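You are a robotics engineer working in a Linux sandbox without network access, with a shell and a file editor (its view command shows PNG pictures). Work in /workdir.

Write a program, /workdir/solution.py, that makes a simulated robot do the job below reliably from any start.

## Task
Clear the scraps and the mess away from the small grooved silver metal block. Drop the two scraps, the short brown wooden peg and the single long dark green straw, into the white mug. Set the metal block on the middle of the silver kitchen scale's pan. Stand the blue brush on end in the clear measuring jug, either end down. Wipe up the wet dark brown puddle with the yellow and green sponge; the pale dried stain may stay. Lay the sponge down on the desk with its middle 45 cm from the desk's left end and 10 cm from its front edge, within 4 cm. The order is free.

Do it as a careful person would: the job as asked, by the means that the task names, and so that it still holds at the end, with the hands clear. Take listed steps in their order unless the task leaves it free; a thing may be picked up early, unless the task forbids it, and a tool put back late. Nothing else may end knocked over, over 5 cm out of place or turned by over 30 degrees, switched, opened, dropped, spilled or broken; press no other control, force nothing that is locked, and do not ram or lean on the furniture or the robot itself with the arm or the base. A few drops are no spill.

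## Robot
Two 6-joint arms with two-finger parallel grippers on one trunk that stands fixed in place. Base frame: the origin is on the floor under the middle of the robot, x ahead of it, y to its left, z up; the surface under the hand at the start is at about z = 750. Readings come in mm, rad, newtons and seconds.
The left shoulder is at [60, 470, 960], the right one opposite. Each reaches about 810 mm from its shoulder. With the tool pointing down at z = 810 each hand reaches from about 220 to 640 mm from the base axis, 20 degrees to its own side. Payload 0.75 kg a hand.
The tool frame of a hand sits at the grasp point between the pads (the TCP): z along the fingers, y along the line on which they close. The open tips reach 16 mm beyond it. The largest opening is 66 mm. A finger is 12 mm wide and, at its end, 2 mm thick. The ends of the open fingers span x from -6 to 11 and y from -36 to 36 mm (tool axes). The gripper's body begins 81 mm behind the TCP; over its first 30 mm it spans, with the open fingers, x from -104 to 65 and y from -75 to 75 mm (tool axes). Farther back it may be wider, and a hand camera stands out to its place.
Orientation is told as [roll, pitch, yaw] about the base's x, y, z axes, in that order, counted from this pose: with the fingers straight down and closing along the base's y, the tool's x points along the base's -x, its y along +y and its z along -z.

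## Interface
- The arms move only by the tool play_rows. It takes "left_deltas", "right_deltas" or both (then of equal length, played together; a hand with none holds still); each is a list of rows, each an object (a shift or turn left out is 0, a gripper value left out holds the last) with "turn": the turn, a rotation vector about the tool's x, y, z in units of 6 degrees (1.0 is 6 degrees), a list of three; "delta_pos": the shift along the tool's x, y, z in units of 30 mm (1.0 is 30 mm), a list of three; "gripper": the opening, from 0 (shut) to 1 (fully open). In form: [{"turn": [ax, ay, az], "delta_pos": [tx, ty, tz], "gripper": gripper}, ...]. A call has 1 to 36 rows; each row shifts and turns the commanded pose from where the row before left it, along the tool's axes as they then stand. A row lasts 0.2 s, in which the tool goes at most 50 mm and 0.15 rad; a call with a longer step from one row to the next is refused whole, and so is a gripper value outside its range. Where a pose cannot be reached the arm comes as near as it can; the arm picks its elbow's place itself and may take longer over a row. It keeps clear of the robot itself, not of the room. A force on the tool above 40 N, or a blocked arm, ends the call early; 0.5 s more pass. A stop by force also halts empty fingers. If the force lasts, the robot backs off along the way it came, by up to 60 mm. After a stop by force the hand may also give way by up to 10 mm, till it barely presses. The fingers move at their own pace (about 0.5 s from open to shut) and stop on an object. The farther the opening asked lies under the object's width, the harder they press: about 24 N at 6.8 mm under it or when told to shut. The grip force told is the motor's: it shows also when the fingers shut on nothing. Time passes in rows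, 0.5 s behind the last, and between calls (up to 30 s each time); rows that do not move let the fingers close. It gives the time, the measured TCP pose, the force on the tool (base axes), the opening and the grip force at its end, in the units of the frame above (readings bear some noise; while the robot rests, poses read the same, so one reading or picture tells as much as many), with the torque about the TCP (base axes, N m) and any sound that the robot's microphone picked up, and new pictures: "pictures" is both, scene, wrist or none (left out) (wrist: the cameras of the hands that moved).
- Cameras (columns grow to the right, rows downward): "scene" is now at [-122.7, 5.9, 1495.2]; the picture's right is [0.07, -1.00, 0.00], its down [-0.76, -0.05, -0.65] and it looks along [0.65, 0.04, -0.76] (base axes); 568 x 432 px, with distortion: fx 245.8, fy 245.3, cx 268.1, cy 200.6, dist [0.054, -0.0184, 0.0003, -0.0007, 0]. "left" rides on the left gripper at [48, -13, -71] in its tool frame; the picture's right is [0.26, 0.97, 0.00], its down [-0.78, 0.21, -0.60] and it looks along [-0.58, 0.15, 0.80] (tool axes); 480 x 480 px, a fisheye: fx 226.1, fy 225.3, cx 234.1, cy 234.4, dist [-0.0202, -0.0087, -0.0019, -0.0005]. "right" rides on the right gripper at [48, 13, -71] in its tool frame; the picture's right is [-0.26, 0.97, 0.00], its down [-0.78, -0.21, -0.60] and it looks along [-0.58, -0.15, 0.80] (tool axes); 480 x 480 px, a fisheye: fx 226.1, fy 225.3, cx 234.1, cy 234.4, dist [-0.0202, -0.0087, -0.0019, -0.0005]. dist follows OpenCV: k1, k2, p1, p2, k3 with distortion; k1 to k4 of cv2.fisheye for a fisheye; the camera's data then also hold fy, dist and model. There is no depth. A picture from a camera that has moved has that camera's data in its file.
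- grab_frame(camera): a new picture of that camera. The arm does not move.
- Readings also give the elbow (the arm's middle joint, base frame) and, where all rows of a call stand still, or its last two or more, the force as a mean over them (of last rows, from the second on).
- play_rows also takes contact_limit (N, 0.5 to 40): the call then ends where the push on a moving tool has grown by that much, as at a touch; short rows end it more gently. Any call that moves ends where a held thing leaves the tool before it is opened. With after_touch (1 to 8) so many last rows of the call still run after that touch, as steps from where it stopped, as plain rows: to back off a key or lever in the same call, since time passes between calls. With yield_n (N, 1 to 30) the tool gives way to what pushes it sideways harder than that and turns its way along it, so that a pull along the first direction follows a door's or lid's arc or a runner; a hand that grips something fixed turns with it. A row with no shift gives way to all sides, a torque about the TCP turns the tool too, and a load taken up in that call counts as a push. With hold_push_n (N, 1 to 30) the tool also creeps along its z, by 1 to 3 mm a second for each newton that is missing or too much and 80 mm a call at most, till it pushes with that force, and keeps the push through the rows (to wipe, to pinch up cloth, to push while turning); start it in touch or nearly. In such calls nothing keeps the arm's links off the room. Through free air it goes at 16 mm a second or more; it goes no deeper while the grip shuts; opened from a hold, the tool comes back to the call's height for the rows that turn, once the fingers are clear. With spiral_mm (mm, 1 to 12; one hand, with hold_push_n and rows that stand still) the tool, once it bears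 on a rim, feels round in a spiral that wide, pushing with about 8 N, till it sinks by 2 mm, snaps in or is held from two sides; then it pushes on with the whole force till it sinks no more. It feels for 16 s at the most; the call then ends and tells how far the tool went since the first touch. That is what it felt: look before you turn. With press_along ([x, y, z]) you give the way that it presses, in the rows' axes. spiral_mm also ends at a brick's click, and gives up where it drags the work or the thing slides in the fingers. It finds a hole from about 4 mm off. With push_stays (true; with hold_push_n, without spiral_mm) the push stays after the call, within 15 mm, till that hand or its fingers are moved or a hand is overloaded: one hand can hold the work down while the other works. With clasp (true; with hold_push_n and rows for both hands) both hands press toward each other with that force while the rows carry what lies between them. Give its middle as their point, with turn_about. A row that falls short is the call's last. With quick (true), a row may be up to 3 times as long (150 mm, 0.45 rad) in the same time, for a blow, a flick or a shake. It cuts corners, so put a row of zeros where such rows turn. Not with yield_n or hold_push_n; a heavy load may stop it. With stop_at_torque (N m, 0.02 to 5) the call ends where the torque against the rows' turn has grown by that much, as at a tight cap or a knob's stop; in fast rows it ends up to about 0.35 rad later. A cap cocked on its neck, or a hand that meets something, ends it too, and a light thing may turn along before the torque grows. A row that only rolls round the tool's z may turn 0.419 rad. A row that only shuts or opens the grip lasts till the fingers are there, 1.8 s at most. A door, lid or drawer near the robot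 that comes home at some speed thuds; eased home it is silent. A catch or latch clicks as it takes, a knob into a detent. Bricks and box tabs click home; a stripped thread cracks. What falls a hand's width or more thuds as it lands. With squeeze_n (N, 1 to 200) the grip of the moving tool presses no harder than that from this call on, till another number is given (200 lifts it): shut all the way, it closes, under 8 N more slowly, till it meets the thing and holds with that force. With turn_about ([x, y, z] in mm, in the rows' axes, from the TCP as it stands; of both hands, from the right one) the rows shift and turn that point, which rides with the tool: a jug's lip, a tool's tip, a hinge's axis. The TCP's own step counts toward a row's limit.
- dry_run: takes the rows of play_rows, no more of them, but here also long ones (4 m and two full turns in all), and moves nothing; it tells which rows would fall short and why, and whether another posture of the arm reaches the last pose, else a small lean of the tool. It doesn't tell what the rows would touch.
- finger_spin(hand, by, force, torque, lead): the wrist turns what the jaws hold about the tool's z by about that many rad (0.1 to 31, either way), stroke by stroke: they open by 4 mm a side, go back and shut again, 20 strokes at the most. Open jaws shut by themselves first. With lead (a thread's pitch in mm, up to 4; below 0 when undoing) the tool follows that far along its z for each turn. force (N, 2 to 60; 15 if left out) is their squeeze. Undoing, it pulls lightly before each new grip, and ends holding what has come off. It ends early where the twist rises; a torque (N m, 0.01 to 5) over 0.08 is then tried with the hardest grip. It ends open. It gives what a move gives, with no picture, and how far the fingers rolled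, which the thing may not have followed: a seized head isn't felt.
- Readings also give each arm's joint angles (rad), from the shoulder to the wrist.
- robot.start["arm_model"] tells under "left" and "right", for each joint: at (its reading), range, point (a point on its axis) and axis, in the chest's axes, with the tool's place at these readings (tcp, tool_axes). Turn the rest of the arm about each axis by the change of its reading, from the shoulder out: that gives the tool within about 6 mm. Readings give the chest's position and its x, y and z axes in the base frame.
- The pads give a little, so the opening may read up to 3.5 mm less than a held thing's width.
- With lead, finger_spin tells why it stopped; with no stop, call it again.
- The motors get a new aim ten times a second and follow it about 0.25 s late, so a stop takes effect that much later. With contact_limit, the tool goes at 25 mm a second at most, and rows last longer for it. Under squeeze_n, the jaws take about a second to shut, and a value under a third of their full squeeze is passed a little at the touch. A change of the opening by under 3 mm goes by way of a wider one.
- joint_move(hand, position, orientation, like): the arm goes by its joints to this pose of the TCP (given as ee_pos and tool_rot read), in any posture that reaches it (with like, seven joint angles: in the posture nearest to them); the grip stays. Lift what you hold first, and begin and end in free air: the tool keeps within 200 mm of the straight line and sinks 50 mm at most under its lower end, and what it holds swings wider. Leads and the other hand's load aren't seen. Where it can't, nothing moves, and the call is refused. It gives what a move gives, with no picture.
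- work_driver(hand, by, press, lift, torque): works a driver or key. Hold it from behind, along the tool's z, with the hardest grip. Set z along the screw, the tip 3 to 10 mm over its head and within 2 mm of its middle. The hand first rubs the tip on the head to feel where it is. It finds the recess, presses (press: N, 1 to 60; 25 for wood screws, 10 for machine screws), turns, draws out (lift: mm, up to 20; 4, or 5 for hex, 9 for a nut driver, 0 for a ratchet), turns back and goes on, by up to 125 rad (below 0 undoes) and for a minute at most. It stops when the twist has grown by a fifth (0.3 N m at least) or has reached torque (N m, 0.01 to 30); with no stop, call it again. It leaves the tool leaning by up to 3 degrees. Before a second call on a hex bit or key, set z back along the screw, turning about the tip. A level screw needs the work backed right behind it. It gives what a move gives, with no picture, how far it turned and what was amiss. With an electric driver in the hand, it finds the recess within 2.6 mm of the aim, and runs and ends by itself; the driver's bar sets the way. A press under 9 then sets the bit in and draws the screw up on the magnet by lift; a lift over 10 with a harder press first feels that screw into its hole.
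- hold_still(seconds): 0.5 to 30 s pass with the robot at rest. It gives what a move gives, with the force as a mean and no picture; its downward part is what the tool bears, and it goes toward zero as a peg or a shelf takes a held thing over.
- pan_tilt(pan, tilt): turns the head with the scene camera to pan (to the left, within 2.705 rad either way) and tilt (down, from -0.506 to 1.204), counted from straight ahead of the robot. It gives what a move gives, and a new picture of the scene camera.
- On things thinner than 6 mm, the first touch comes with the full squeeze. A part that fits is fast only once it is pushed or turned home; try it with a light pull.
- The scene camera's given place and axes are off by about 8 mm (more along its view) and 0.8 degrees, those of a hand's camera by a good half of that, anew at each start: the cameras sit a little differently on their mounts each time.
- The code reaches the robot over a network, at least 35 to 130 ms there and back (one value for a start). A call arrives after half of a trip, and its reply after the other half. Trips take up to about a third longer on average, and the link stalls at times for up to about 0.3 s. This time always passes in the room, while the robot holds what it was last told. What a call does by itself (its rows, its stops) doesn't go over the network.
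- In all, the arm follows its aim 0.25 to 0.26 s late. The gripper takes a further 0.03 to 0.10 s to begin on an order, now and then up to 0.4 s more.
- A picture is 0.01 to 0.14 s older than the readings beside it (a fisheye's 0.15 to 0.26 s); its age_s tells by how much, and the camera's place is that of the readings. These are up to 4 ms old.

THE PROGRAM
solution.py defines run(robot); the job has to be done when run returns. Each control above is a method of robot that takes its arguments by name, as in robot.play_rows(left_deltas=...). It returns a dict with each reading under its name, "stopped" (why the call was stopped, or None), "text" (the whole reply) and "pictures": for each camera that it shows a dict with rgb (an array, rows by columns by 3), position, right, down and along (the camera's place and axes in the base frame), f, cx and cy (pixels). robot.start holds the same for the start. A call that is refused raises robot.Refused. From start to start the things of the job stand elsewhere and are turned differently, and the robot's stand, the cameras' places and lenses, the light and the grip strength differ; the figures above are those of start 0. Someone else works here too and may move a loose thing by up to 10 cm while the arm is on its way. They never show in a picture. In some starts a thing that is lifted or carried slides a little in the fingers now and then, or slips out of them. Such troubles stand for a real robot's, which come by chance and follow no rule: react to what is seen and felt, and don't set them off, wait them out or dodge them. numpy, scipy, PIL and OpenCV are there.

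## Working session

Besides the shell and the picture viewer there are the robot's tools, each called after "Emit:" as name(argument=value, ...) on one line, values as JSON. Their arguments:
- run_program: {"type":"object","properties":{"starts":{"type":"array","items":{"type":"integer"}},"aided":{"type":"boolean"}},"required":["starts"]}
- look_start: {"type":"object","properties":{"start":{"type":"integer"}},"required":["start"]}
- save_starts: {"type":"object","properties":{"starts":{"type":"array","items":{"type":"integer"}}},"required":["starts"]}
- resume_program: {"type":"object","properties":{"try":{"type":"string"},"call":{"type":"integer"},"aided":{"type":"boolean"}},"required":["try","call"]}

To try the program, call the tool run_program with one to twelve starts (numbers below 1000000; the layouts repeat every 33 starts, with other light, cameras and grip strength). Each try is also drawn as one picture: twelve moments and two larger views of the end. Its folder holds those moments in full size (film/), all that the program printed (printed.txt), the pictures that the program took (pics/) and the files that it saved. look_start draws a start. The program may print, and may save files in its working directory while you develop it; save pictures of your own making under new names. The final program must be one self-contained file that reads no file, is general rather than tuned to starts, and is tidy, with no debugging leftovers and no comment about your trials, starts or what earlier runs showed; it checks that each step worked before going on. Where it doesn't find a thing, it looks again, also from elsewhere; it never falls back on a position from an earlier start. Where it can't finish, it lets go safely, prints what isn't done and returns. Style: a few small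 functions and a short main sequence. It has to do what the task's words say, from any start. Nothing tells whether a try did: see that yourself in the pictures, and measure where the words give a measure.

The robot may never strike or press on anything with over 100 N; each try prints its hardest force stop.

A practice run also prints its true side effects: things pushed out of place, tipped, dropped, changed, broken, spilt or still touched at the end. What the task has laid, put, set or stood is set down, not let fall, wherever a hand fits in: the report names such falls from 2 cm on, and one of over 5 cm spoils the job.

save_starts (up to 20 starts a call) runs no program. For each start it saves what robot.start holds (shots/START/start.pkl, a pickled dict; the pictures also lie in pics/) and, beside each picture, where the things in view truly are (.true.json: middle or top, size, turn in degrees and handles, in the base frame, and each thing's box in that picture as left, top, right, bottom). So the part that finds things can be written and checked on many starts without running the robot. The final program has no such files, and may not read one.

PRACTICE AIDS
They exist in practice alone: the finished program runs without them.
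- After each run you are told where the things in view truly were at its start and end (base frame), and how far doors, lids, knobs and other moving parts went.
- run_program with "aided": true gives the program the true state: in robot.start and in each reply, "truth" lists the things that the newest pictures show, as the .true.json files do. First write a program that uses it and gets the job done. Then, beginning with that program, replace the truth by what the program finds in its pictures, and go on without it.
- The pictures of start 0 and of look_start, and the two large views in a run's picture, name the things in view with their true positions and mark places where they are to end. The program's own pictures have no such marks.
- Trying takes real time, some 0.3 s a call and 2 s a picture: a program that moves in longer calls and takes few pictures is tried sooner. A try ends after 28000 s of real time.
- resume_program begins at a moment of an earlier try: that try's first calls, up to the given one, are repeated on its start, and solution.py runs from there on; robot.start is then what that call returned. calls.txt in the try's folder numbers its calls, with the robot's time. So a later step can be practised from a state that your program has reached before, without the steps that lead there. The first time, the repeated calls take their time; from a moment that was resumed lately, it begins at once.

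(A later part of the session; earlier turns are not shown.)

View /workdir/view/m.png

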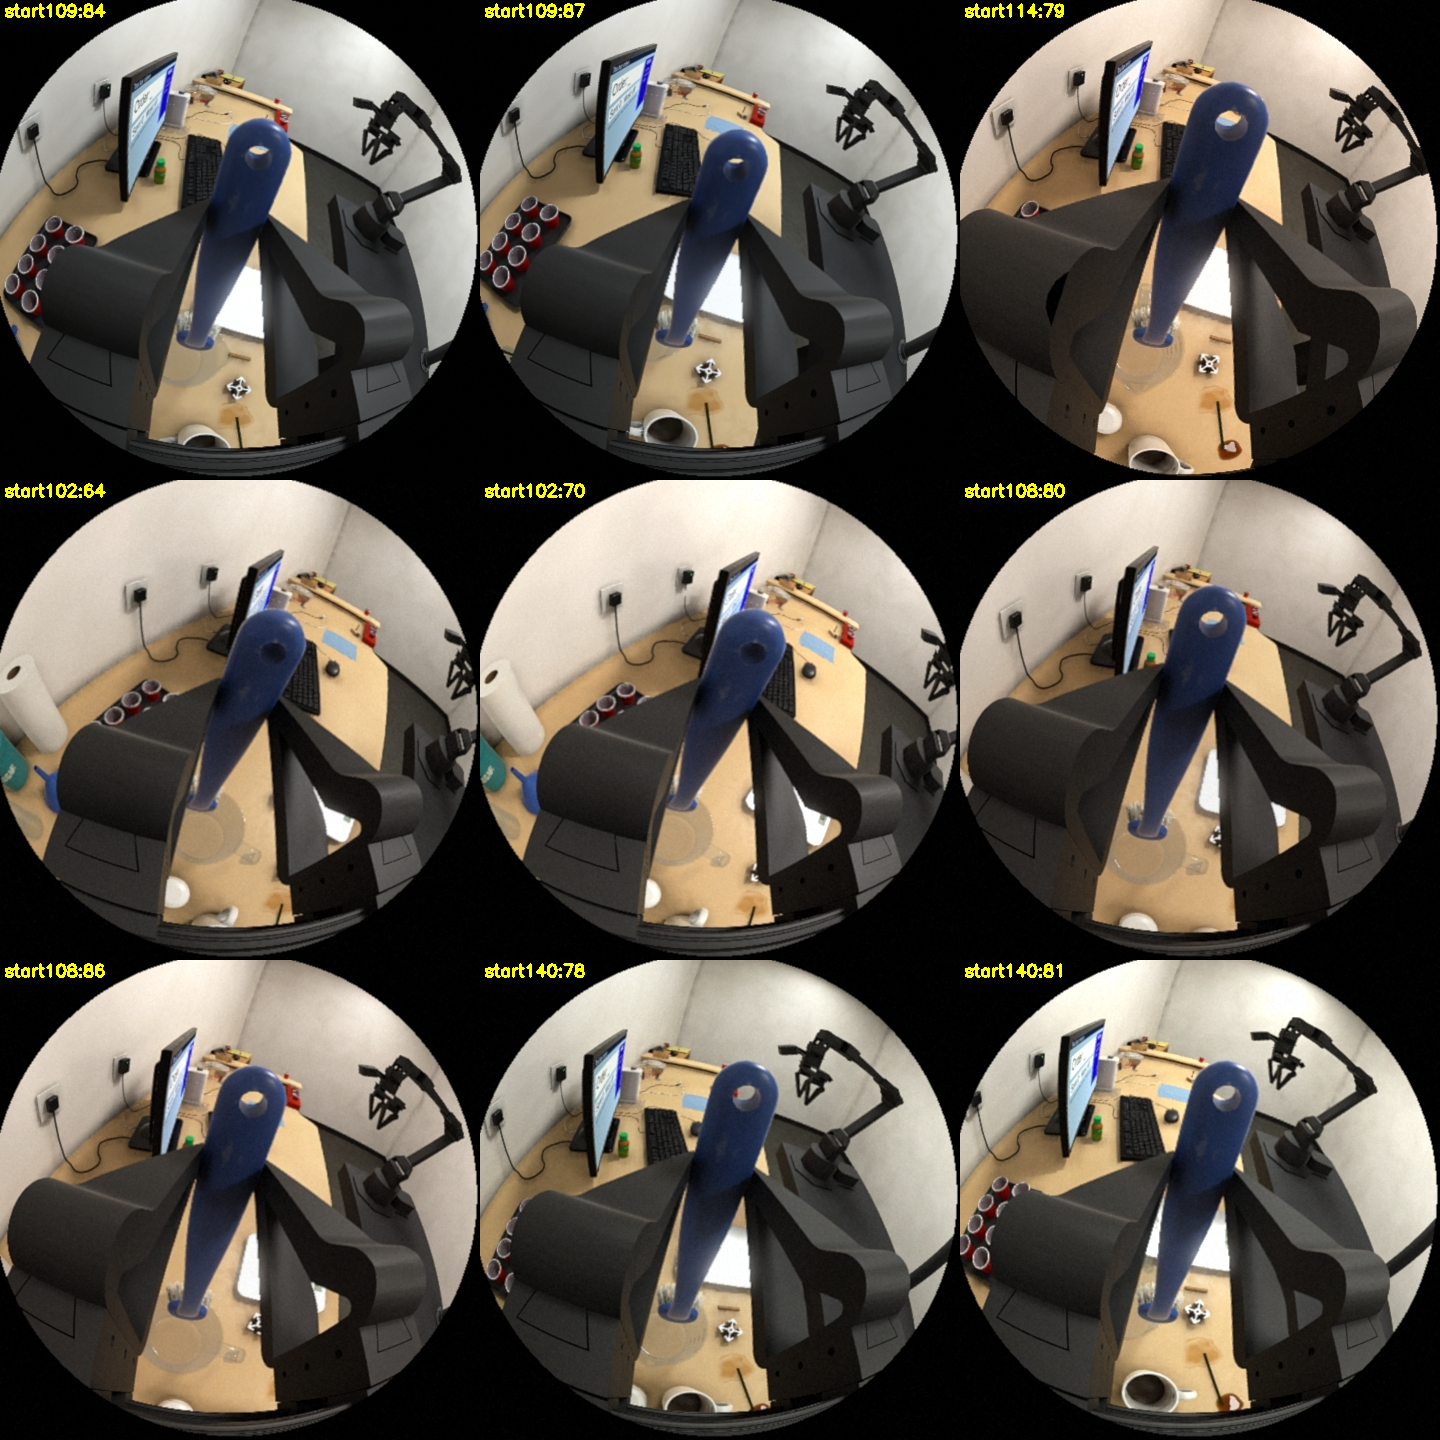

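```bash
cd /workdir; wc -l src/*.py; cat src/a_head.py src/b_see.py
```

```text
   51 src/a_head.py
  326 src/b_see.py
  269 src/c_move.py
  537 src/d_job.py
 1183 total
"""Tidies the desk: scraps into the mug, block onto the scale, puddle wiped, sponge laid down, brush into the jug.

The head camera finds the things and checks each result; a hand's own camera guides the last
centimetres.  Lengths are in mm and angles in degrees, in the base frame, unless told otherwise.
"""
from collections import namedtuple
from copy import copy
from functools import partial

import cv2
import numpy as np
from scipy import ndimage
from scipy.spatial.transform import Rotation

DESK = 750.0
RIM = 94.0  # the mug's height
UP = np.array([0.0, 0.0, 1.0])
WORK_AREA = ((190, 720), (-330, 590))


def ramp(value, low, high):
    """0 at low, 1 at high, and straight in between."""
    return np.clip((value - low) / (high - low), 0, 1)


def heading(angle):
    return np.array([np.cos(np.radians(angle)), np.sin(np.radians(angle)), 0.0])


def bearing(vector):
    return np.degrees(np.arctan2(vector[1], vector[0]))


def wrap(angle, period=360):
    return (angle + period / 2) % period - period / 2


def gap(a, b):
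    """The level distance of two points."""
    return np.hypot(a[0] - b[0], a[1] - b[1])


def turn_about_z(angle):
    return Rotation.from_euler("z", angle, degrees=True).as_matrix()


def grid(*axes):
    """Every combination of the given values, one a row."""
    return np.stack(np.meshgrid(*axes, indexing="ij"), -1).reshape(-1, len(axes)).astype(float)


# ---------------------------------------------------------------- seeing

CLIPPED = 245


class View:
    """A picture with its camera, and maps that tell how each pixel's colour differs from the desk's."""

    def __init__(self, picture):
        self.camera = picture
        self.position = np.array(picture["position"], float)
        self.axes = np.array([picture[axis] for axis in ("right", "down", "along")], float)
        self.close = picture["model"] == "fisheye"
        logs = np.log(picture["rgb"].astype(np.float32) + 10)
        red, green, blue = np.moveaxis(logs - self.desk_colour(logs), -1, 0)
        clipped = (picture["rgb"] > CLIPPED) & (picture["rgb"][..., 2:] < 225)
        red, green = (np.where(clipped[..., i], np.maximum(part, blue), part) for i, part in enumerate((red, green)))
        cool, light, leafy = blue - red, (red + green + blue) / 3, green - (red + blue) / 2
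        lit = ramp(light, -1.1, -0.7)
        self.maps = {
            "light": light,
            "cool": cool,
            "wood": ramp(cool, 0.4, 0.1) * ramp(leafy, 0.25, 0.15) * lit,
            "grey": ramp(cool, 0.05, 0.45) * ramp(cool, 1.0, 0.8) * ramp(leafy, 0.25, 0.15) * lit,
            "green": ramp(green - red, 0.2, 0.8) * ramp(leafy, 0.05, 0.2),
            "blue": ramp(cool, 0.55, 1.15) * ramp(leafy, 0.15, 0.05) * ramp(blue, -1.0, -0.6),
            "yellow": ramp(leafy, 0.12, 0.28) * ramp(green - red, -0.04, 0.04) * ramp(red, -0.6, -0.4),
            "wet": ramp(red - green, 0.2, 0.4) * ramp(cool, -0.2, -0.5) * ramp(light, -0.3, -0.5) * ramp(red, -1.35, -1.05),
            "haze": ramp(cool, 0.01, 0.12) * ramp(cool, 0.32, 0.24) * lit,
            "dark": ramp(red, 0, -1.6),
            "brown": 0.2 - light,
            "shine": ramp(blue, -0.6, 0.5),
        }

    def desk_colour(self, logs):
        """The wood's usual brightness, with the hue that it has where it is not overexposed."""
        points = grid(np.arange(270, 650, 8), np.arange(-300, 450, 8), [DESK])
        colours = np.stack([self.sample(logs[..., i], points) for i in range(3)], -1)
        colours = colours[colours[:, 0] > np.percentile(colours[:, 0], 97) - 0.6]
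        warmth = colours[:, 0] - colours[:, 2]
        wood = colours[abs(warmth - np.percentile(warmth, 75)) < 0.12]
        plain = wood[wood[:, 0] <= max(np.log(CLIPPED + 10), np.percentile(wood[:, 0], 15))]
        return (np.median(plain - plain[:, 2:], 0) + np.median(wood[:, 2])).astype(np.float32)

    def told_in(self, origin, axes):
        """The same view, with the camera's place told in another frame."""
        view = copy(self)
        view.position, view.axes = (self.position - origin) @ axes, self.axes @ axes
        return view

    def project(self, points):
        """The pixel columns and rows of points."""
        x, y, z = np.moveaxis((points - self.position) @ self.axes.T, -1, 0).astype(np.float32)
        k = [float(value) for value in self.camera["dist"]]
        radius = np.hypot(x, y) + 1e-6
        if self.close:
            angle = np.arctan2(radius, z)
            a2 = np.minimum(angle, 1.4) ** 2
            scale = angle * (1 + a2 * (k[0] + a2 * (k[1] + a2 * (k[2] + a2 * k[3])))) / radius
        else:
            z = np.maximum(z, 1)
            a2 = np.minimum(radius / z, 1.6) ** 2
            scale = (1 + a2 * (k[0] + a2 * (k[1] + a2 * k[4]))) / z
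        return self.camera["cx"] + self.camera["f"] * scale * x, self.camera["cy"] + self.camera["fy"] * scale * y

    def sample(self, image, points):
        """The values of an image, or of the map of that name, where points show in it."""
        image = self.maps[image] if isinstance(image, str) else image
        columns, rows = self.project(points)
        return ndimage.map_coordinates(image, [rows, columns], order=1, mode="constant")


Found = namedtuple("Found", "at angle score")
Model = namedtuple("Model", "height step turn period hint score least")


def circle(radius, z=0.0, count=24):
    return np.array([radius * heading(angle) + z * UP for angle in np.arange(count) * 360 / count])


def outline(length, width, margins, corner=8.0, count=5):
    """Points along a rectangle's four sides, so far outside it as each of the margins tells."""
    along, across = (np.linspace(corner - size / 2, size / 2 - corner, count) for size in (length, width))
    margins = np.array(margins, float)
    return np.vstack([grid(along, side * (width / 2 + margins), [0]) for side in (1, -1)]
                     + [grid(side * (length / 2 + margins), across, [0]) for side in (1, -1)])


def blob(cue, radius):
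    """A quick hint for where a thing may be: much of the cue in a disc."""
    return lambda probe: probe(cue, np.vstack([circle(radius, count=8), circle(radius / 2, count=5)])).mean(-1)


def speck(cue, inner, outer):
    """A quick hint for where a small thing may be: more of the cue in a disc than in most of a ring around."""
    return lambda probe: blob(cue, inner)(probe) - np.sort(probe(cue, circle(outer, count=12)), -1)[:, 8]


def edge_contrast(probe, cue, length, width, corner):
    margins = np.array([1.0, 3.0, 6.0])
    return (probe(cue, outline(length, width, -margins, corner)).mean(-1)
            - probe(cue, outline(length, width, margins, corner)).mean(-1))


def ridge(probe, cue, length, width, count):
    """How well a rod of that size stands out, along all its length and no farther."""
    def relief(along, across=0):
        middle = sum(probe(cue, grid(along, [across + y], [0])) for y in (-width / 3, 0, width / 3)) / 3
        return middle - np.maximum(*(probe(cue, grid(along, [across + y], [0])) for y in (-width / 2 - 5, width / 2 + 5)))
    body = np.sort(relief(np.linspace(2 - length / 2, length / 2 - 2, count)), -1)
    strength = np.maximum((body.mean(-1) + body[:, count // 4]) / 2, 1e-3)
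    beyond = [np.maximum(relief(side * (length / 2 + np.array([3, 7, 14])), across), 0).mean(-1)
              for side in (1, -1) for across in (-5, 0, 5)]
    return np.sqrt(strength) * ramp(np.max(beyond, 0) / strength, 0.7, 0)


def straw_score(probe):
    return ridge(probe, "dark", 123, 5, 20) * ramp(probe("dark", grid(np.linspace(-55, 55, 6), [-12, 12], [0])).mean(-1), 0.6, 0.3)


def peg_score(probe):
    """A short brown rod; unlike a shadow at a thing's foot, it has the bare desk's hue on both sides."""
    rod = grid([-16, -8, 0, 8, 16], [-2, 0, 2], [0])
    brown = ramp(probe("cool", rod).mean(-1), 0.1, -0.1) * ramp(probe("dark", rod).mean(-1), 0.8, 0.3)
    desk = probe("wood", outline(49, 9, [10], 0, 4)).mean(-1)
    tint = np.maximum(*(abs(probe("cool", grid([-20, -7, 7, 20], [y], [0])).mean(-1)) for y in (-13, 13)))
    return ridge(probe, "brown", 49, 8, 12) * brown * ramp(desk, 0.6, 0.85) * (1 - 0.4 * ramp(tint, 0.05, 0.13))


def fourfold(*points):
    return np.vstack([np.array([(x, y, 0) for x, y in points]) @ turn_about_z(angle).T for angle in (0, 90, 180, 270)])


METAL = fourfold((6, 6), (10, 10), (14, 14), (17, 17), (17.3, 11), (11, 17.3), (3.5, 3.5))
GROOVES = fourfold((10, 0), (12, 4), (12, -4), (15, 0))


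def groove_score(probe):
    """The block's cut face: a bright cross with arrow heads, and dark grooves between its arms."""
    return probe("shine", METAL).mean(-1) - probe("shine", GROOVES).mean(-1)


def block_score(probe):
    pattern = groove_score(probe)
    grey = probe("grey", METAL).mean(-1) - probe("grey", outline(38, 38, [12], -4, 4)).mean(-1)
    return np.minimum(pattern + 0.1, 2 * grey) + 0.3 * (pattern + grey)


def sponge_score(probe):
    """Green side up or, failing that, yellow side up."""
    return np.maximum(edge_contrast(probe, "green", 90, 60, 9),
                      edge_contrast(probe, "yellow", 90, 60, 9) * ramp(blob("yellow", 25)(probe), 0.5, 0.8))


def sponge_hint(probe):
    return blob("green", 25)(probe) + blob("yellow", 25)(probe)


def scale_score(probe):
    return edge_contrast(probe, "grey", 220, 170, 18) * ramp(blob("grey", 70)(probe), 0, 0.5)


def brush_contrast(probe, inside, outside):
    """The origin is the middle of the brush; its head lies toward +x, and higher than the handle's end."""
    def blue(points):
        return probe("blue", np.c_[points[:, :2], np.interp(points[:, 0], [-125, -65, 20, 100], [-10, -7, 2, 11])]).mean(-1)
    return blue(inside) - blue(outside)


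def handle_score(probe):
    along = [-105, -85, -65, -45, -25]
    return brush_contrast(probe, np.vstack([grid(along, [-8, -4, 4, 8]), grid([-123, -120, -116], [-3, 3])]),
                          np.vstack([grid(along, [-17, -13, 13, 17]), grid([-127, -131, -138], [-3, 3])]))


def brush_score(probe):
    neck = brush_contrast(probe, grid([10, 40, 70], [-3, 3]), grid([10, 40, 65], [-16, 16]))
    head = brush_contrast(probe, circle(15, count=10) + [102, 0, 0], circle(28, count=10)[np.arange(-3, 4)] + [102, 0, 0])
    return (handle_score(probe) + neck + head) / 3


def mug_score(probe):
    """The rim: a white ring that is brighter than the inner wall, on a white body."""
    white = probe("grey", np.vstack([circle(36, count=12), circle(24, -45, 8), circle(24, -85, 8)])).mean(-1)
    inward = np.clip(probe("light", circle(37)) - probe("light", circle(30)), -0.2, 0.25).mean(-1)
    outward = np.clip(probe("shine", circle(37)) - probe("shine", circle(43)), -0.3, 0.3).mean(-1)
    return (inward + outward) * white ** 2


def ring_score(probe):
    """The mug's white rim, from close by."""
    return (probe("grey", np.vstack([circle(38), circle(36)])) - probe("grey", np.vstack([circle(40), circle(43)]))).mean(-1)


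def rim_score(probe):
    """The mug from right above: the rim around a dark bottom."""
    return ring_score(probe) * ramp(probe("dark", circle(15, -85, 8)).mean(-1), 0.2, 0.6)


def jug_score(probe):
    """The outline of the clear cone, inside which the desk looks a little grey."""
    def contrast(inner, outer):
        return (probe("haze", inner, facing=True) - probe("haze", outer, facing=True)).mean(-1)

    def flank(side, margins):
        return np.array([(0, side * (47 + 0.09 * z + margin), z) for z in np.linspace(5, 110, 8) for margin in margins])

    def foot(margins):
        return np.array([(48 + margin) * heading(angle) for angle in np.linspace(120, 240, 7) for margin in margins])
    parts = np.array([contrast(flank(side, [-3, -7]), flank(side, [3, 7])) for side in (1, -1)]
                     + [contrast(foot([-4, -9]), foot([4, 9]))])
    return (2 * parts.mean(0) + parts.min(0)) / 3 * ramp(blob("haze", 35)(probe), 0.2, 0.6)


def standing_score(probe):
    """The brush as it leans in the jug, toward +x; the origin is the middle of the jug."""
    return probe("blue", np.linspace([-20, 0, 30], [72, 0, 205], 16)).mean(-1)


def corner_score(probe):
    """The desk's front edge and its left end, from the corner where they meet."""
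    def edges(margins):
        return grid(margins, np.linspace(-30, -520, 24), [0]), grid(np.linspace(30, 400, 18), np.negative(margins), [0])
    contrasts = np.array([(probe("wood", inner) - probe("wood", outer)).mean(-1)
                          for inner, outer in zip(edges([2, 6, 12]), edges([-2, -6, -12]))])
    return (contrasts.mean(0) + contrasts.min(0)) / 2


def corner_hint(probe):
    return (probe("wood", grid([15], [-100, -200, -300], [0])) - probe("wood", grid([-15], [-100, -200, -300], [0]))
            + probe("wood", grid([80, 160, 240], [-25], [0])) - probe("wood", grid([80, 160, 240], [25], [0]))).mean(-1)


def tips_score(probe):
    """The open fingers' dark tips, in the tool's frame: their inner edges and the edges that slope away."""
    margins = np.array([0.4, 1.0, 2.0])

    def edges(side, margins):
        sloping = grid(margins, [36, 39, 42], [0])
        sloping[:, 0] += 9 - 0.32 * (sloping[:, 1] - 33)
        return [points * [1, side, 1] for points in (grid([1, 3, 5], 33 - margins, [0]), sloping)]
    contrasts = np.array([(probe("dark", inner) - probe("dark", outer)).mean(-1) for side in (1, -1)
                          for inner, outer in zip(edges(side, -margins), edges(side, margins))])
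    return (contrasts.mean(0) + contrasts.min(0)) / 2


MODELS = {
    "straw": Model(3, 3, 4, 180, speck("dark", 1, 11), straw_score, 0.4),
    "peg": Model(5, 3, 10, 180, speck("brown", 2, 13), peg_score, 0.33),
    "block": Model(20, 2.5, 10, 90, speck("grey", 14, 38), block_score, 0.63),
    "sponge": Model(32, 5, 12, 180, sponge_hint, sponge_score, 0.15),
    "brush": Model(25, 5, 4, 360, blob("blue", 6), brush_score, 0.35),
    "scale": Model(18, 6, 6, 180, blob("grey", 75), scale_score, 0.2),
    "mug": Model(RIM, 3, 0, 0, blob("grey", 36), mug_score, 0.06),
    "jug": Model(0, 4, 0, 0, blob("haze", 35), jug_score, 0.2),
    "desk's corner": Model(0, 6, 2, 24, corner_hint, corner_score, 0.3),
}
BLOCK_ON_PAN = Model(20, 2.5, 10, 90, None, groove_score, 0.2)
BRUSH_HANDLE = Model(25, 4, 5, 60, None, handle_score, 0.35)
BRUSH_IN_JUG = Model(0, 5, 8, 360, None, standing_score, 0.4)
MUG_FROM_ABOVE = Model(RIM, 2.5, 0, 0, None, rim_score, 0.25)
MUG_FROM_CLOSE = Model(RIM, 2, 0, 0, None, ring_score, 0.2)
OPEN_TIPS = Model(0, 1, 0, 0, None, tips_score, 0.4)


def hanging_brush(spine):
    """A model of the brush's neck and head, from points along them, the last of which is the head's end."""
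    beyond = spine[-1] + np.outer([8, 16], (spine[-1] - spine[0]) / np.linalg.norm(spine[-1] - spine[0]))

    def score(probe):
        body = probe("blue", spine) - np.maximum(*(probe("blue", spine + [0, side, 0]) for side in (16, -16)))
        return (body.mean(-1) + body[:, -3:].mean(-1)) / 2 - probe("blue", beyond).mean(-1) / 2
    return Model(0, 3, 0, 0, None, score, 0.25)


def rate(view, score, poses):
    """A score at each pose (x, y, z, angle); it probes the view's maps at points of the thing's own frame."""
    def probe(cue, points, facing=False):
        away = poses[:, :2] - view.position[:2]
        angle = (np.arctan2(away[:, 1], away[:, 0]) if facing else np.radians(poses[:, 3]))[:, None]
        x, y, z = np.asarray(points, float).T
        turned = np.broadcast_arrays(x * np.cos(angle) - y * np.sin(angle), x * np.sin(angle) + y * np.cos(angle), z)
        return view.sample(cue, poses[:, None, :3] + np.stack(turned, -1))
    return score(probe)


def refine(view, model, pose, depth):
    """Climbs to the best pose near the given one; depth is the first step along the line of sight."""
    steps = np.arange(-2, 3)
    for shrink in (1, 0.6, 0.35, 0.2, 0.1):
        sight = (pose[:3] - view.position) / (pose[2] - view.position[2])
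        shifts = steps * model.step / 2
        moves = shrink * grid(shifts, shifts, [0], np.unique(steps * model.turn / 3), np.unique(steps * depth))
        poses = pose + moves[:, :4] + np.outer(moves[:, 4], [*sight, 0])
        scores = rate(view, model.score, poses)
        pose = poses[scores.argmax()]
    return Found(pose[:3] - model.height * UP, pose[3], scores.max())


def find(view, model, near=None, radius=130, angle=0, depth=0):
    """Where the thing stands, on the desk or around near and level with it; None if it shows nowhere."""
    area = WORK_AREA if near is None else [(near[i] - radius, near[i] + radius) for i in (0, 1)]
    level = DESK if near is None else near[2]
    places = grid(*(np.arange(*span, model.step) for span in area), [level + model.height], [angle])
    turns = np.arange(-model.period / 2, model.period / 2, model.turn) if model.period else [0]
    if model.hint:
        places = places[np.argsort(-rate(view, model.hint, places))[:30000 // len(turns)]]
    poses = np.vstack([places + [0, 0, 0, turn] for turn in turns])
    scores = rate(view, model.score, poses)
    best = []
    for _ in range(3):
        pose = poses[scores.argmax()]
        best.append(refine(view, model, pose, depth))
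        scores[np.hypot(*(poses[:, :2] - pose[:2]).T) < 20] = -1
    found = max(best, key=lambda candidate: candidate.score)
    return found if found.score >= model.least else None


def wet_places(view):
    """The points of the desk, 3 mm apart, that lie in wet patches larger than a drop."""
    xs, ys = np.arange(WORK_AREA[0][0], 620, 3), np.arange(*WORK_AREA[1], 3)
    places = grid(xs, ys, [DESK])
    patches = ndimage.label(view.sample("wet", places).reshape(len(xs), len(ys)) > 0.5)[0].ravel()
    return places[(patches > 0) & (np.bincount(patches)[patches] >= 8)]
```

```bash
cd /workdir; cat src/c_move.py
```

```text
# ---------------------------------------------------------------- moving
# A pose is (x, y, z, angle, lean, roll): the fingers close across the heading angle, lean toward it and roll about it.

OPEN = 66.0
FULL_SQUEEZE = 200
NOTHING = np.zeros((0, 3))
DOWNWARD = np.diag([-1.0, 1.0, -1.0])  # the tool's axes when its angles are all 0
Plan = namedtuple("Plan", "merit poses detail")


class Setback(Exception):
    """A step did not go as it should."""


def tool_axes(pose):
    return Rotation.from_euler("ZXY", [pose[3], pose[5], -pose[4]], degrees=True).as_matrix() @ DOWNWARD


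def pose_with(point, place, angle, lean=0, roll=0):
    """The pose that brings a point of the tool's frame to a place."""
    pose = np.array([*place, angle, lean, roll], float)
    return shifted(pose, -tool_axes(pose) @ point)


def shifted(pose, shift):
    return np.array(pose, float) + [*shift, 0, 0, 0]


def raised(pose, height):
    return shifted(pose, height * UP)


def subdivided(poses, shift, turn):
    """Poses along the lines from the first pose through the others, at most that shift and that turn apart."""
    way = []
    for start, end in zip(poses, poses[1:]):
        count = max(np.linalg.norm((end - start)[:3]) / shift, np.linalg.norm((end - start)[3:]) / turn, 1)
        way += list(np.linspace(start, end, int(np.ceil(count)) + 1)[1:])
    return way


def hand_points(opening):
    """Points on the fingers, their rail, the two cameras and the wrist, in the tool's frame."""
    fingers = [(x, side * (opening / 2 + thick), z) for side in (1, -1)
               for z, thick, ends in ((16, 3, (-5, 10)), (0, 11, (-11, 13)), (-25, 21, (-18, 17)), (-55, 28, (-26, 20)))
               for x in ends]
    return np.vstack([fingers, grid([-35, 28], [-75, -50, -25, 0, 25, 50, 75], [-77]), grid([-104, -70], [-22, 22], [-81, -125]),
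                      grid([65], [-28, 0, 28], [-64, -90]), circle(50, -130, 8), circle(45, -200, 8)])


OPEN_HAND = hand_points(OPEN)


def carried(points, pose):
    """Points of the tool's frame in the base frame."""
    return pose[:3] + points @ tool_axes(pose).T


def clearance(points, posts):
    """How far points keep from upright posts, each (x, y, radius, top)."""
    beside = np.linalg.norm(points[:, None, :2] - posts[:, :2], axis=-1) - posts[:, 2]
    return np.maximum(beside, points[:, None, 2] - posts[:, 3]).min()


class Arm:
    """One arm. Its soft joints trail their aim, so the aim is taken up anew wherever the hand has come down to rest."""
    LINK, HAND, BEND, SWIVEL = 303.0, 200.0, 115.0, 163.0
    EASY_REACH, FULL_REACH = 560.0, 588.0  # of the wrist; near the full reach, friction reads as a great force
    STAND_FRONT, STAND_TOP = 162.0, 878.0

    def __init__(self, robot, side):
        self.robot, self.side = robot, side
        self.shoulder = np.add(robot.start["chest position"], robot.start["arm_model"][side]["point"][1])
        self.rest = np.array([250, 600 if side == "left" else -450, 1080, 0, 0, 0], float)
        self.mount, self.mount_score = None, 0
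        self.offsets = []
        self.held, self.load, self.picked_at = None, NOTHING, None
        self.read(robot.start)
        self.aim_where_it_is()

    def read(self, reply):
        self.position = np.array(reply[self.side + "_ee_pos"], float)
        self.axes = Rotation.from_euler("xyz", reply[self.side + "_tool_rot"]).as_matrix() @ DOWNWARD
        self.opening = reply[self.side + "_grip_width"]
        self.squeeze = reply[self.side + "_grip_force"]

    def holds(self):
        return self.held is not None and self.opening > 2 and self.squeeze > 1.5

    def offset(self):
        """From a place as the head camera tells it to the same place as this arm reads it, learnt at each grasp."""
        return np.array([*np.median(self.offsets or [[0, 0]], 0), 0])

    def aim_where_it_is(self):
        angle, roll, pitch = Rotation.from_matrix(self.axes @ DOWNWARD).as_euler("ZXY", degrees=True)
        self.aim, self.aim_axes = self.unwound([*self.position, angle, -pitch, roll]), self.axes

    def to_wrist(self, pose):
        return pose[:3] - self.HAND * tool_axes(pose)[:, 2] - self.shoulder

    def swivel(self, pose):
        """How far the hand is turned from the way that the arm points."""
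        return wrap(pose[3] - bearing(self.to_wrist(pose)))

    def unwound(self, pose):
        """The same pose, with its angle within half a turn of the way that the arm points."""
        pose = np.array(pose, float)
        pose[3] = bearing(self.to_wrist(pose)) + self.swivel(pose)
        return pose

    def wrist_angles(self, pose):
        """How far the wrist is bent, how far the forearm is twisted to bend it that way, and how far the hand is spun."""
        wrist = self.to_wrist(pose)
        distance, waist = np.linalg.norm(wrist), bearing(wrist)
        slope = np.arcsin(wrist[2] / distance) - np.arccos(min(distance / 2 / self.LINK, 1))
        forearm, (_, jaws, fingers) = np.cos(slope) * heading(waist) + np.sin(slope) * UP, tool_axes(pose).T
        hinge = np.cross(forearm, fingers)
        hinge /= np.linalg.norm(hinge)
        return np.degrees(np.arccos(np.clip([forearm @ fingers, hinge @ heading(waist + 90), hinge @ jaws], -1, 1)))

    def within_reach(self, pose):
        """The nearest pose that doesn't overstretch, overbend or overwind the arm, and is clear of the robot's stand."""
        wrist = self.to_wrist(pose)
        waist = bearing(wrist)
        reach = np.interp(pose[2], [DESK + 110, DESK + 210], [self.FULL_REACH, self.EASY_REACH])
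        excess = np.hypot(*wrist[:2]) - np.sqrt(reach ** 2 - wrist[2] ** 2)
        pose = shifted(pose, -max(excess, 0) * heading(waist))
        while self.wrist_angles(pose)[0] > self.BEND and np.hypot(*self.to_wrist(pose)[:2]) > 200:
            pose = shifted(pose, -3 * heading(waist))
        pose[3] = np.clip(pose[3], waist - self.SWIVEL, waist + self.SWIVEL)
        x, _, z = carried(OPEN_HAND, pose).T
        pose[0] += np.max(self.STAND_FRONT - x - np.maximum(z - self.STAND_TOP, 0), initial=0)
        return pose

    def strain(self, pose):
        """0 for an easy pose, more near the arm's limits or with the wrist stretched out, and infinite beyond them."""
        distance = np.linalg.norm(self.to_wrist(pose))
        if not 170 < distance < self.FULL_REACH or abs(self.swivel(pose)) > self.SWIVEL - 8:
            return np.inf
        bend, twist, spin = self.wrist_angles(pose)
        if not 14 < bend < self.BEND or twist > 140 or spin > self.SWIVEL:
            return np.inf
        cramp = gap(self.within_reach(self.unwound(pose)), pose)
        return 12 * ramp(distance, 550, self.FULL_REACH) + 12 * ramp(bend, 26, 14) + 8 * ramp(twist, 90, 140) + cramp

    def choose(self, options, shape, posts):
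        """Of options, each (cost, poses, detail), the one that is easiest and leaves most room, as a plan."""
        def plan(cost, poses, detail):
            cost += max(self.strain(pose) for pose in poses)
            room = min(clearance(carried(shape, pose), posts) for pose in poses) if np.isfinite(cost) else 0
            return Plan(min(room, 30) + 2 * min(room, 10) - cost, poses, detail)
        return max((plan(*option) for option in options), key=lambda candidate: candidate.merit)

    def within_limits(self, plan):
        if not np.isfinite(plan.merit):
            raise Setback(f"the {self.side} arm does not reach that far")
        return plan

    def way(self, poses, step):
        """Poses along the lines from the first pose through the others, in steps that the arm can follow."""
        return subdivided(poses[:1] + [self.within_reach(pose) for pose in subdivided(poses, step, 6)], 45, 8)

    def play(self, rows, **options):
        """Tells whether the arm got through all the rows."""
        try:
            reply = self.robot.play_rows(**{self.side + "_deltas": rows}, **options)
        except self.robot.Refused as refusal:
            reply = {**self.robot.hold_still(seconds=0.5), "stopped": f"refused a move: {refusal}"}
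        self.read(reply)
        short = "out of reach" in reply["text"]
        if short or reply["stopped"]:
            self.aim_where_it_is()
        if reply["stopped"] and not self.false_alarm(reply["stopped"]):
            raise Setback(f"the {self.side} arm was {reply['stopped']}")
        return not (short or reply["stopped"])

    def false_alarm(self, stop):
        """A soft thing that gives way may be told as lost, and the friction of an outstretched arm as a push."""
        stretched = np.linalg.norm(self.to_wrist(self.aim)) > self.EASY_REACH and self.position[2] > DESK + 50
        return self.holds() if "left the tool" in stop else stretched and "force on the tool" in stop

    def row_to(self, pose):
        turn = Rotation.from_matrix(self.aim_axes.T @ tool_axes(pose)).as_rotvec(degrees=True)
        shift = (pose - self.aim)[:3] @ self.aim_axes
        self.aim, self.aim_axes = pose, tool_axes(pose)
        return {"turn": list(turn / 6), "delta_pos": list(shift / 30)}

    def follow(self, way, **options):
        return all(self.play([self.row_to(pose) for pose in way[first:first + 36]], **options)
                   for first in range(0, len(way), 36))

    def go(self, pose, step=30):
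        """Goes to a pose in a straight line; where the arm falls short on the way, it goes on from there."""
        pose = self.unwound(pose)
        for near_enough in (1, 12, 12):
            if np.linalg.norm(pose - self.aim) < near_enough or self.follow(self.way([self.aim, pose], step)):
                return
        raise Setback(f"the {self.side} arm does not get to its aim")

    def ease(self, pose):
        """Goes down slowly, which is when friction is least fickle."""
        self.go(pose, step=14)
        self.aim = np.array([*self.position, *self.aim[3:]])

    def settle(self, pose):
        self.go(raised(pose, max(self.aim[2] - pose[2], 28)))
        self.ease(pose)

    def press(self, force, way):
        """Follows the way while the hand sinks till it pushes down with that force."""
        self.follow(way, hold_push_n=force, press_along=list(-UP @ self.aim_axes))
        self.aim = np.array([*self.position, *self.aim[3:]])

    def touch_down(self, force):
        for _ in range(8):
            height = self.position[2]
            self.press(force, [self.aim] * 10)
            if height - self.position[2] < 1.5 * force:
                return
        raise Setback(f"the {self.side} hand feels nothing under it")

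    def rise(self, height):
        """Takes the push off the hand and lifts it by so little, step by step, as friction holds it back at first."""
        top = self.position[2] + height
        self.go(raised(self.aim, height + 4), step=8)
        for _ in range(10):
            if self.position[2] < top - 1.5:
                self.go(raised(self.aim, top - self.position[2]), step=8)
        self.aim = np.array([*self.position, *self.aim[3:]])

    def grip(self, opening, squeeze=FULL_SQUEEZE):
        any(self.play([{"gripper": opening / OPEN}, {}, {}], squeeze_n=squeeze) for _ in range(3))

    def release(self, opening=OPEN):
        self.held, self.load = None, NOTHING
        self.grip(opening)

    def look(self):
        """The hand camera's view. Where the open finger tips show well, they tell how the camera sits on its mount."""
        view = View(self.robot.grab_frame(camera=self.side)["pictures"][self.side])
        in_tool = view.told_in(self.position, self.axes)
        tips = find(in_tool, OPEN_TIPS, (0, 0, 16), 9, depth=1.5) if self.opening > OPEN - 1 else None
        if tips and tips.score > self.mount_score:
            self.mount, self.mount_score = in_tool.position - tips.at + 16 * UP, tips.score
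        if self.mount_score:
            view.position = self.position + self.axes @ self.mount
        return view

    def shape(self):
        return np.vstack([hand_points(self.opening), self.load])

    def travel(self, pose, posts):
        """Rises as far as the things in the way need, and goes over to the pose or to above it."""
        pose, shape, posts = self.unwound(pose), self.shape(), np.vstack([posts, [0, 0, 2000, DESK + 25]])
        for height in np.arange(DESK, 1250, 20):
            start, end = (raised(corner, max(height - corner[2], 0)) for corner in (self.aim, pose))
            if all(clearance(carried(shape, passing), posts) > 55 for passing in [start] + self.way([start, end], 20)):
                break
        self.go(start, step=20)
        self.go(end)

    def unfold(self):
        """Goes to the rest pose by the joints, which frees an arm that has wound itself up."""
        joints = self.robot.start[self.side + "_joint angles"]
        try:
            self.read(self.robot.joint_move(hand=self.side, position=list(self.rest[:3]), orientation=[0, 0, 0], like=joints))
        except self.robot.Refused as refusal:
            raise Setback(f"the {self.side} arm does not get back: {refusal}") from refusal
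        self.aim_where_it_is()
```

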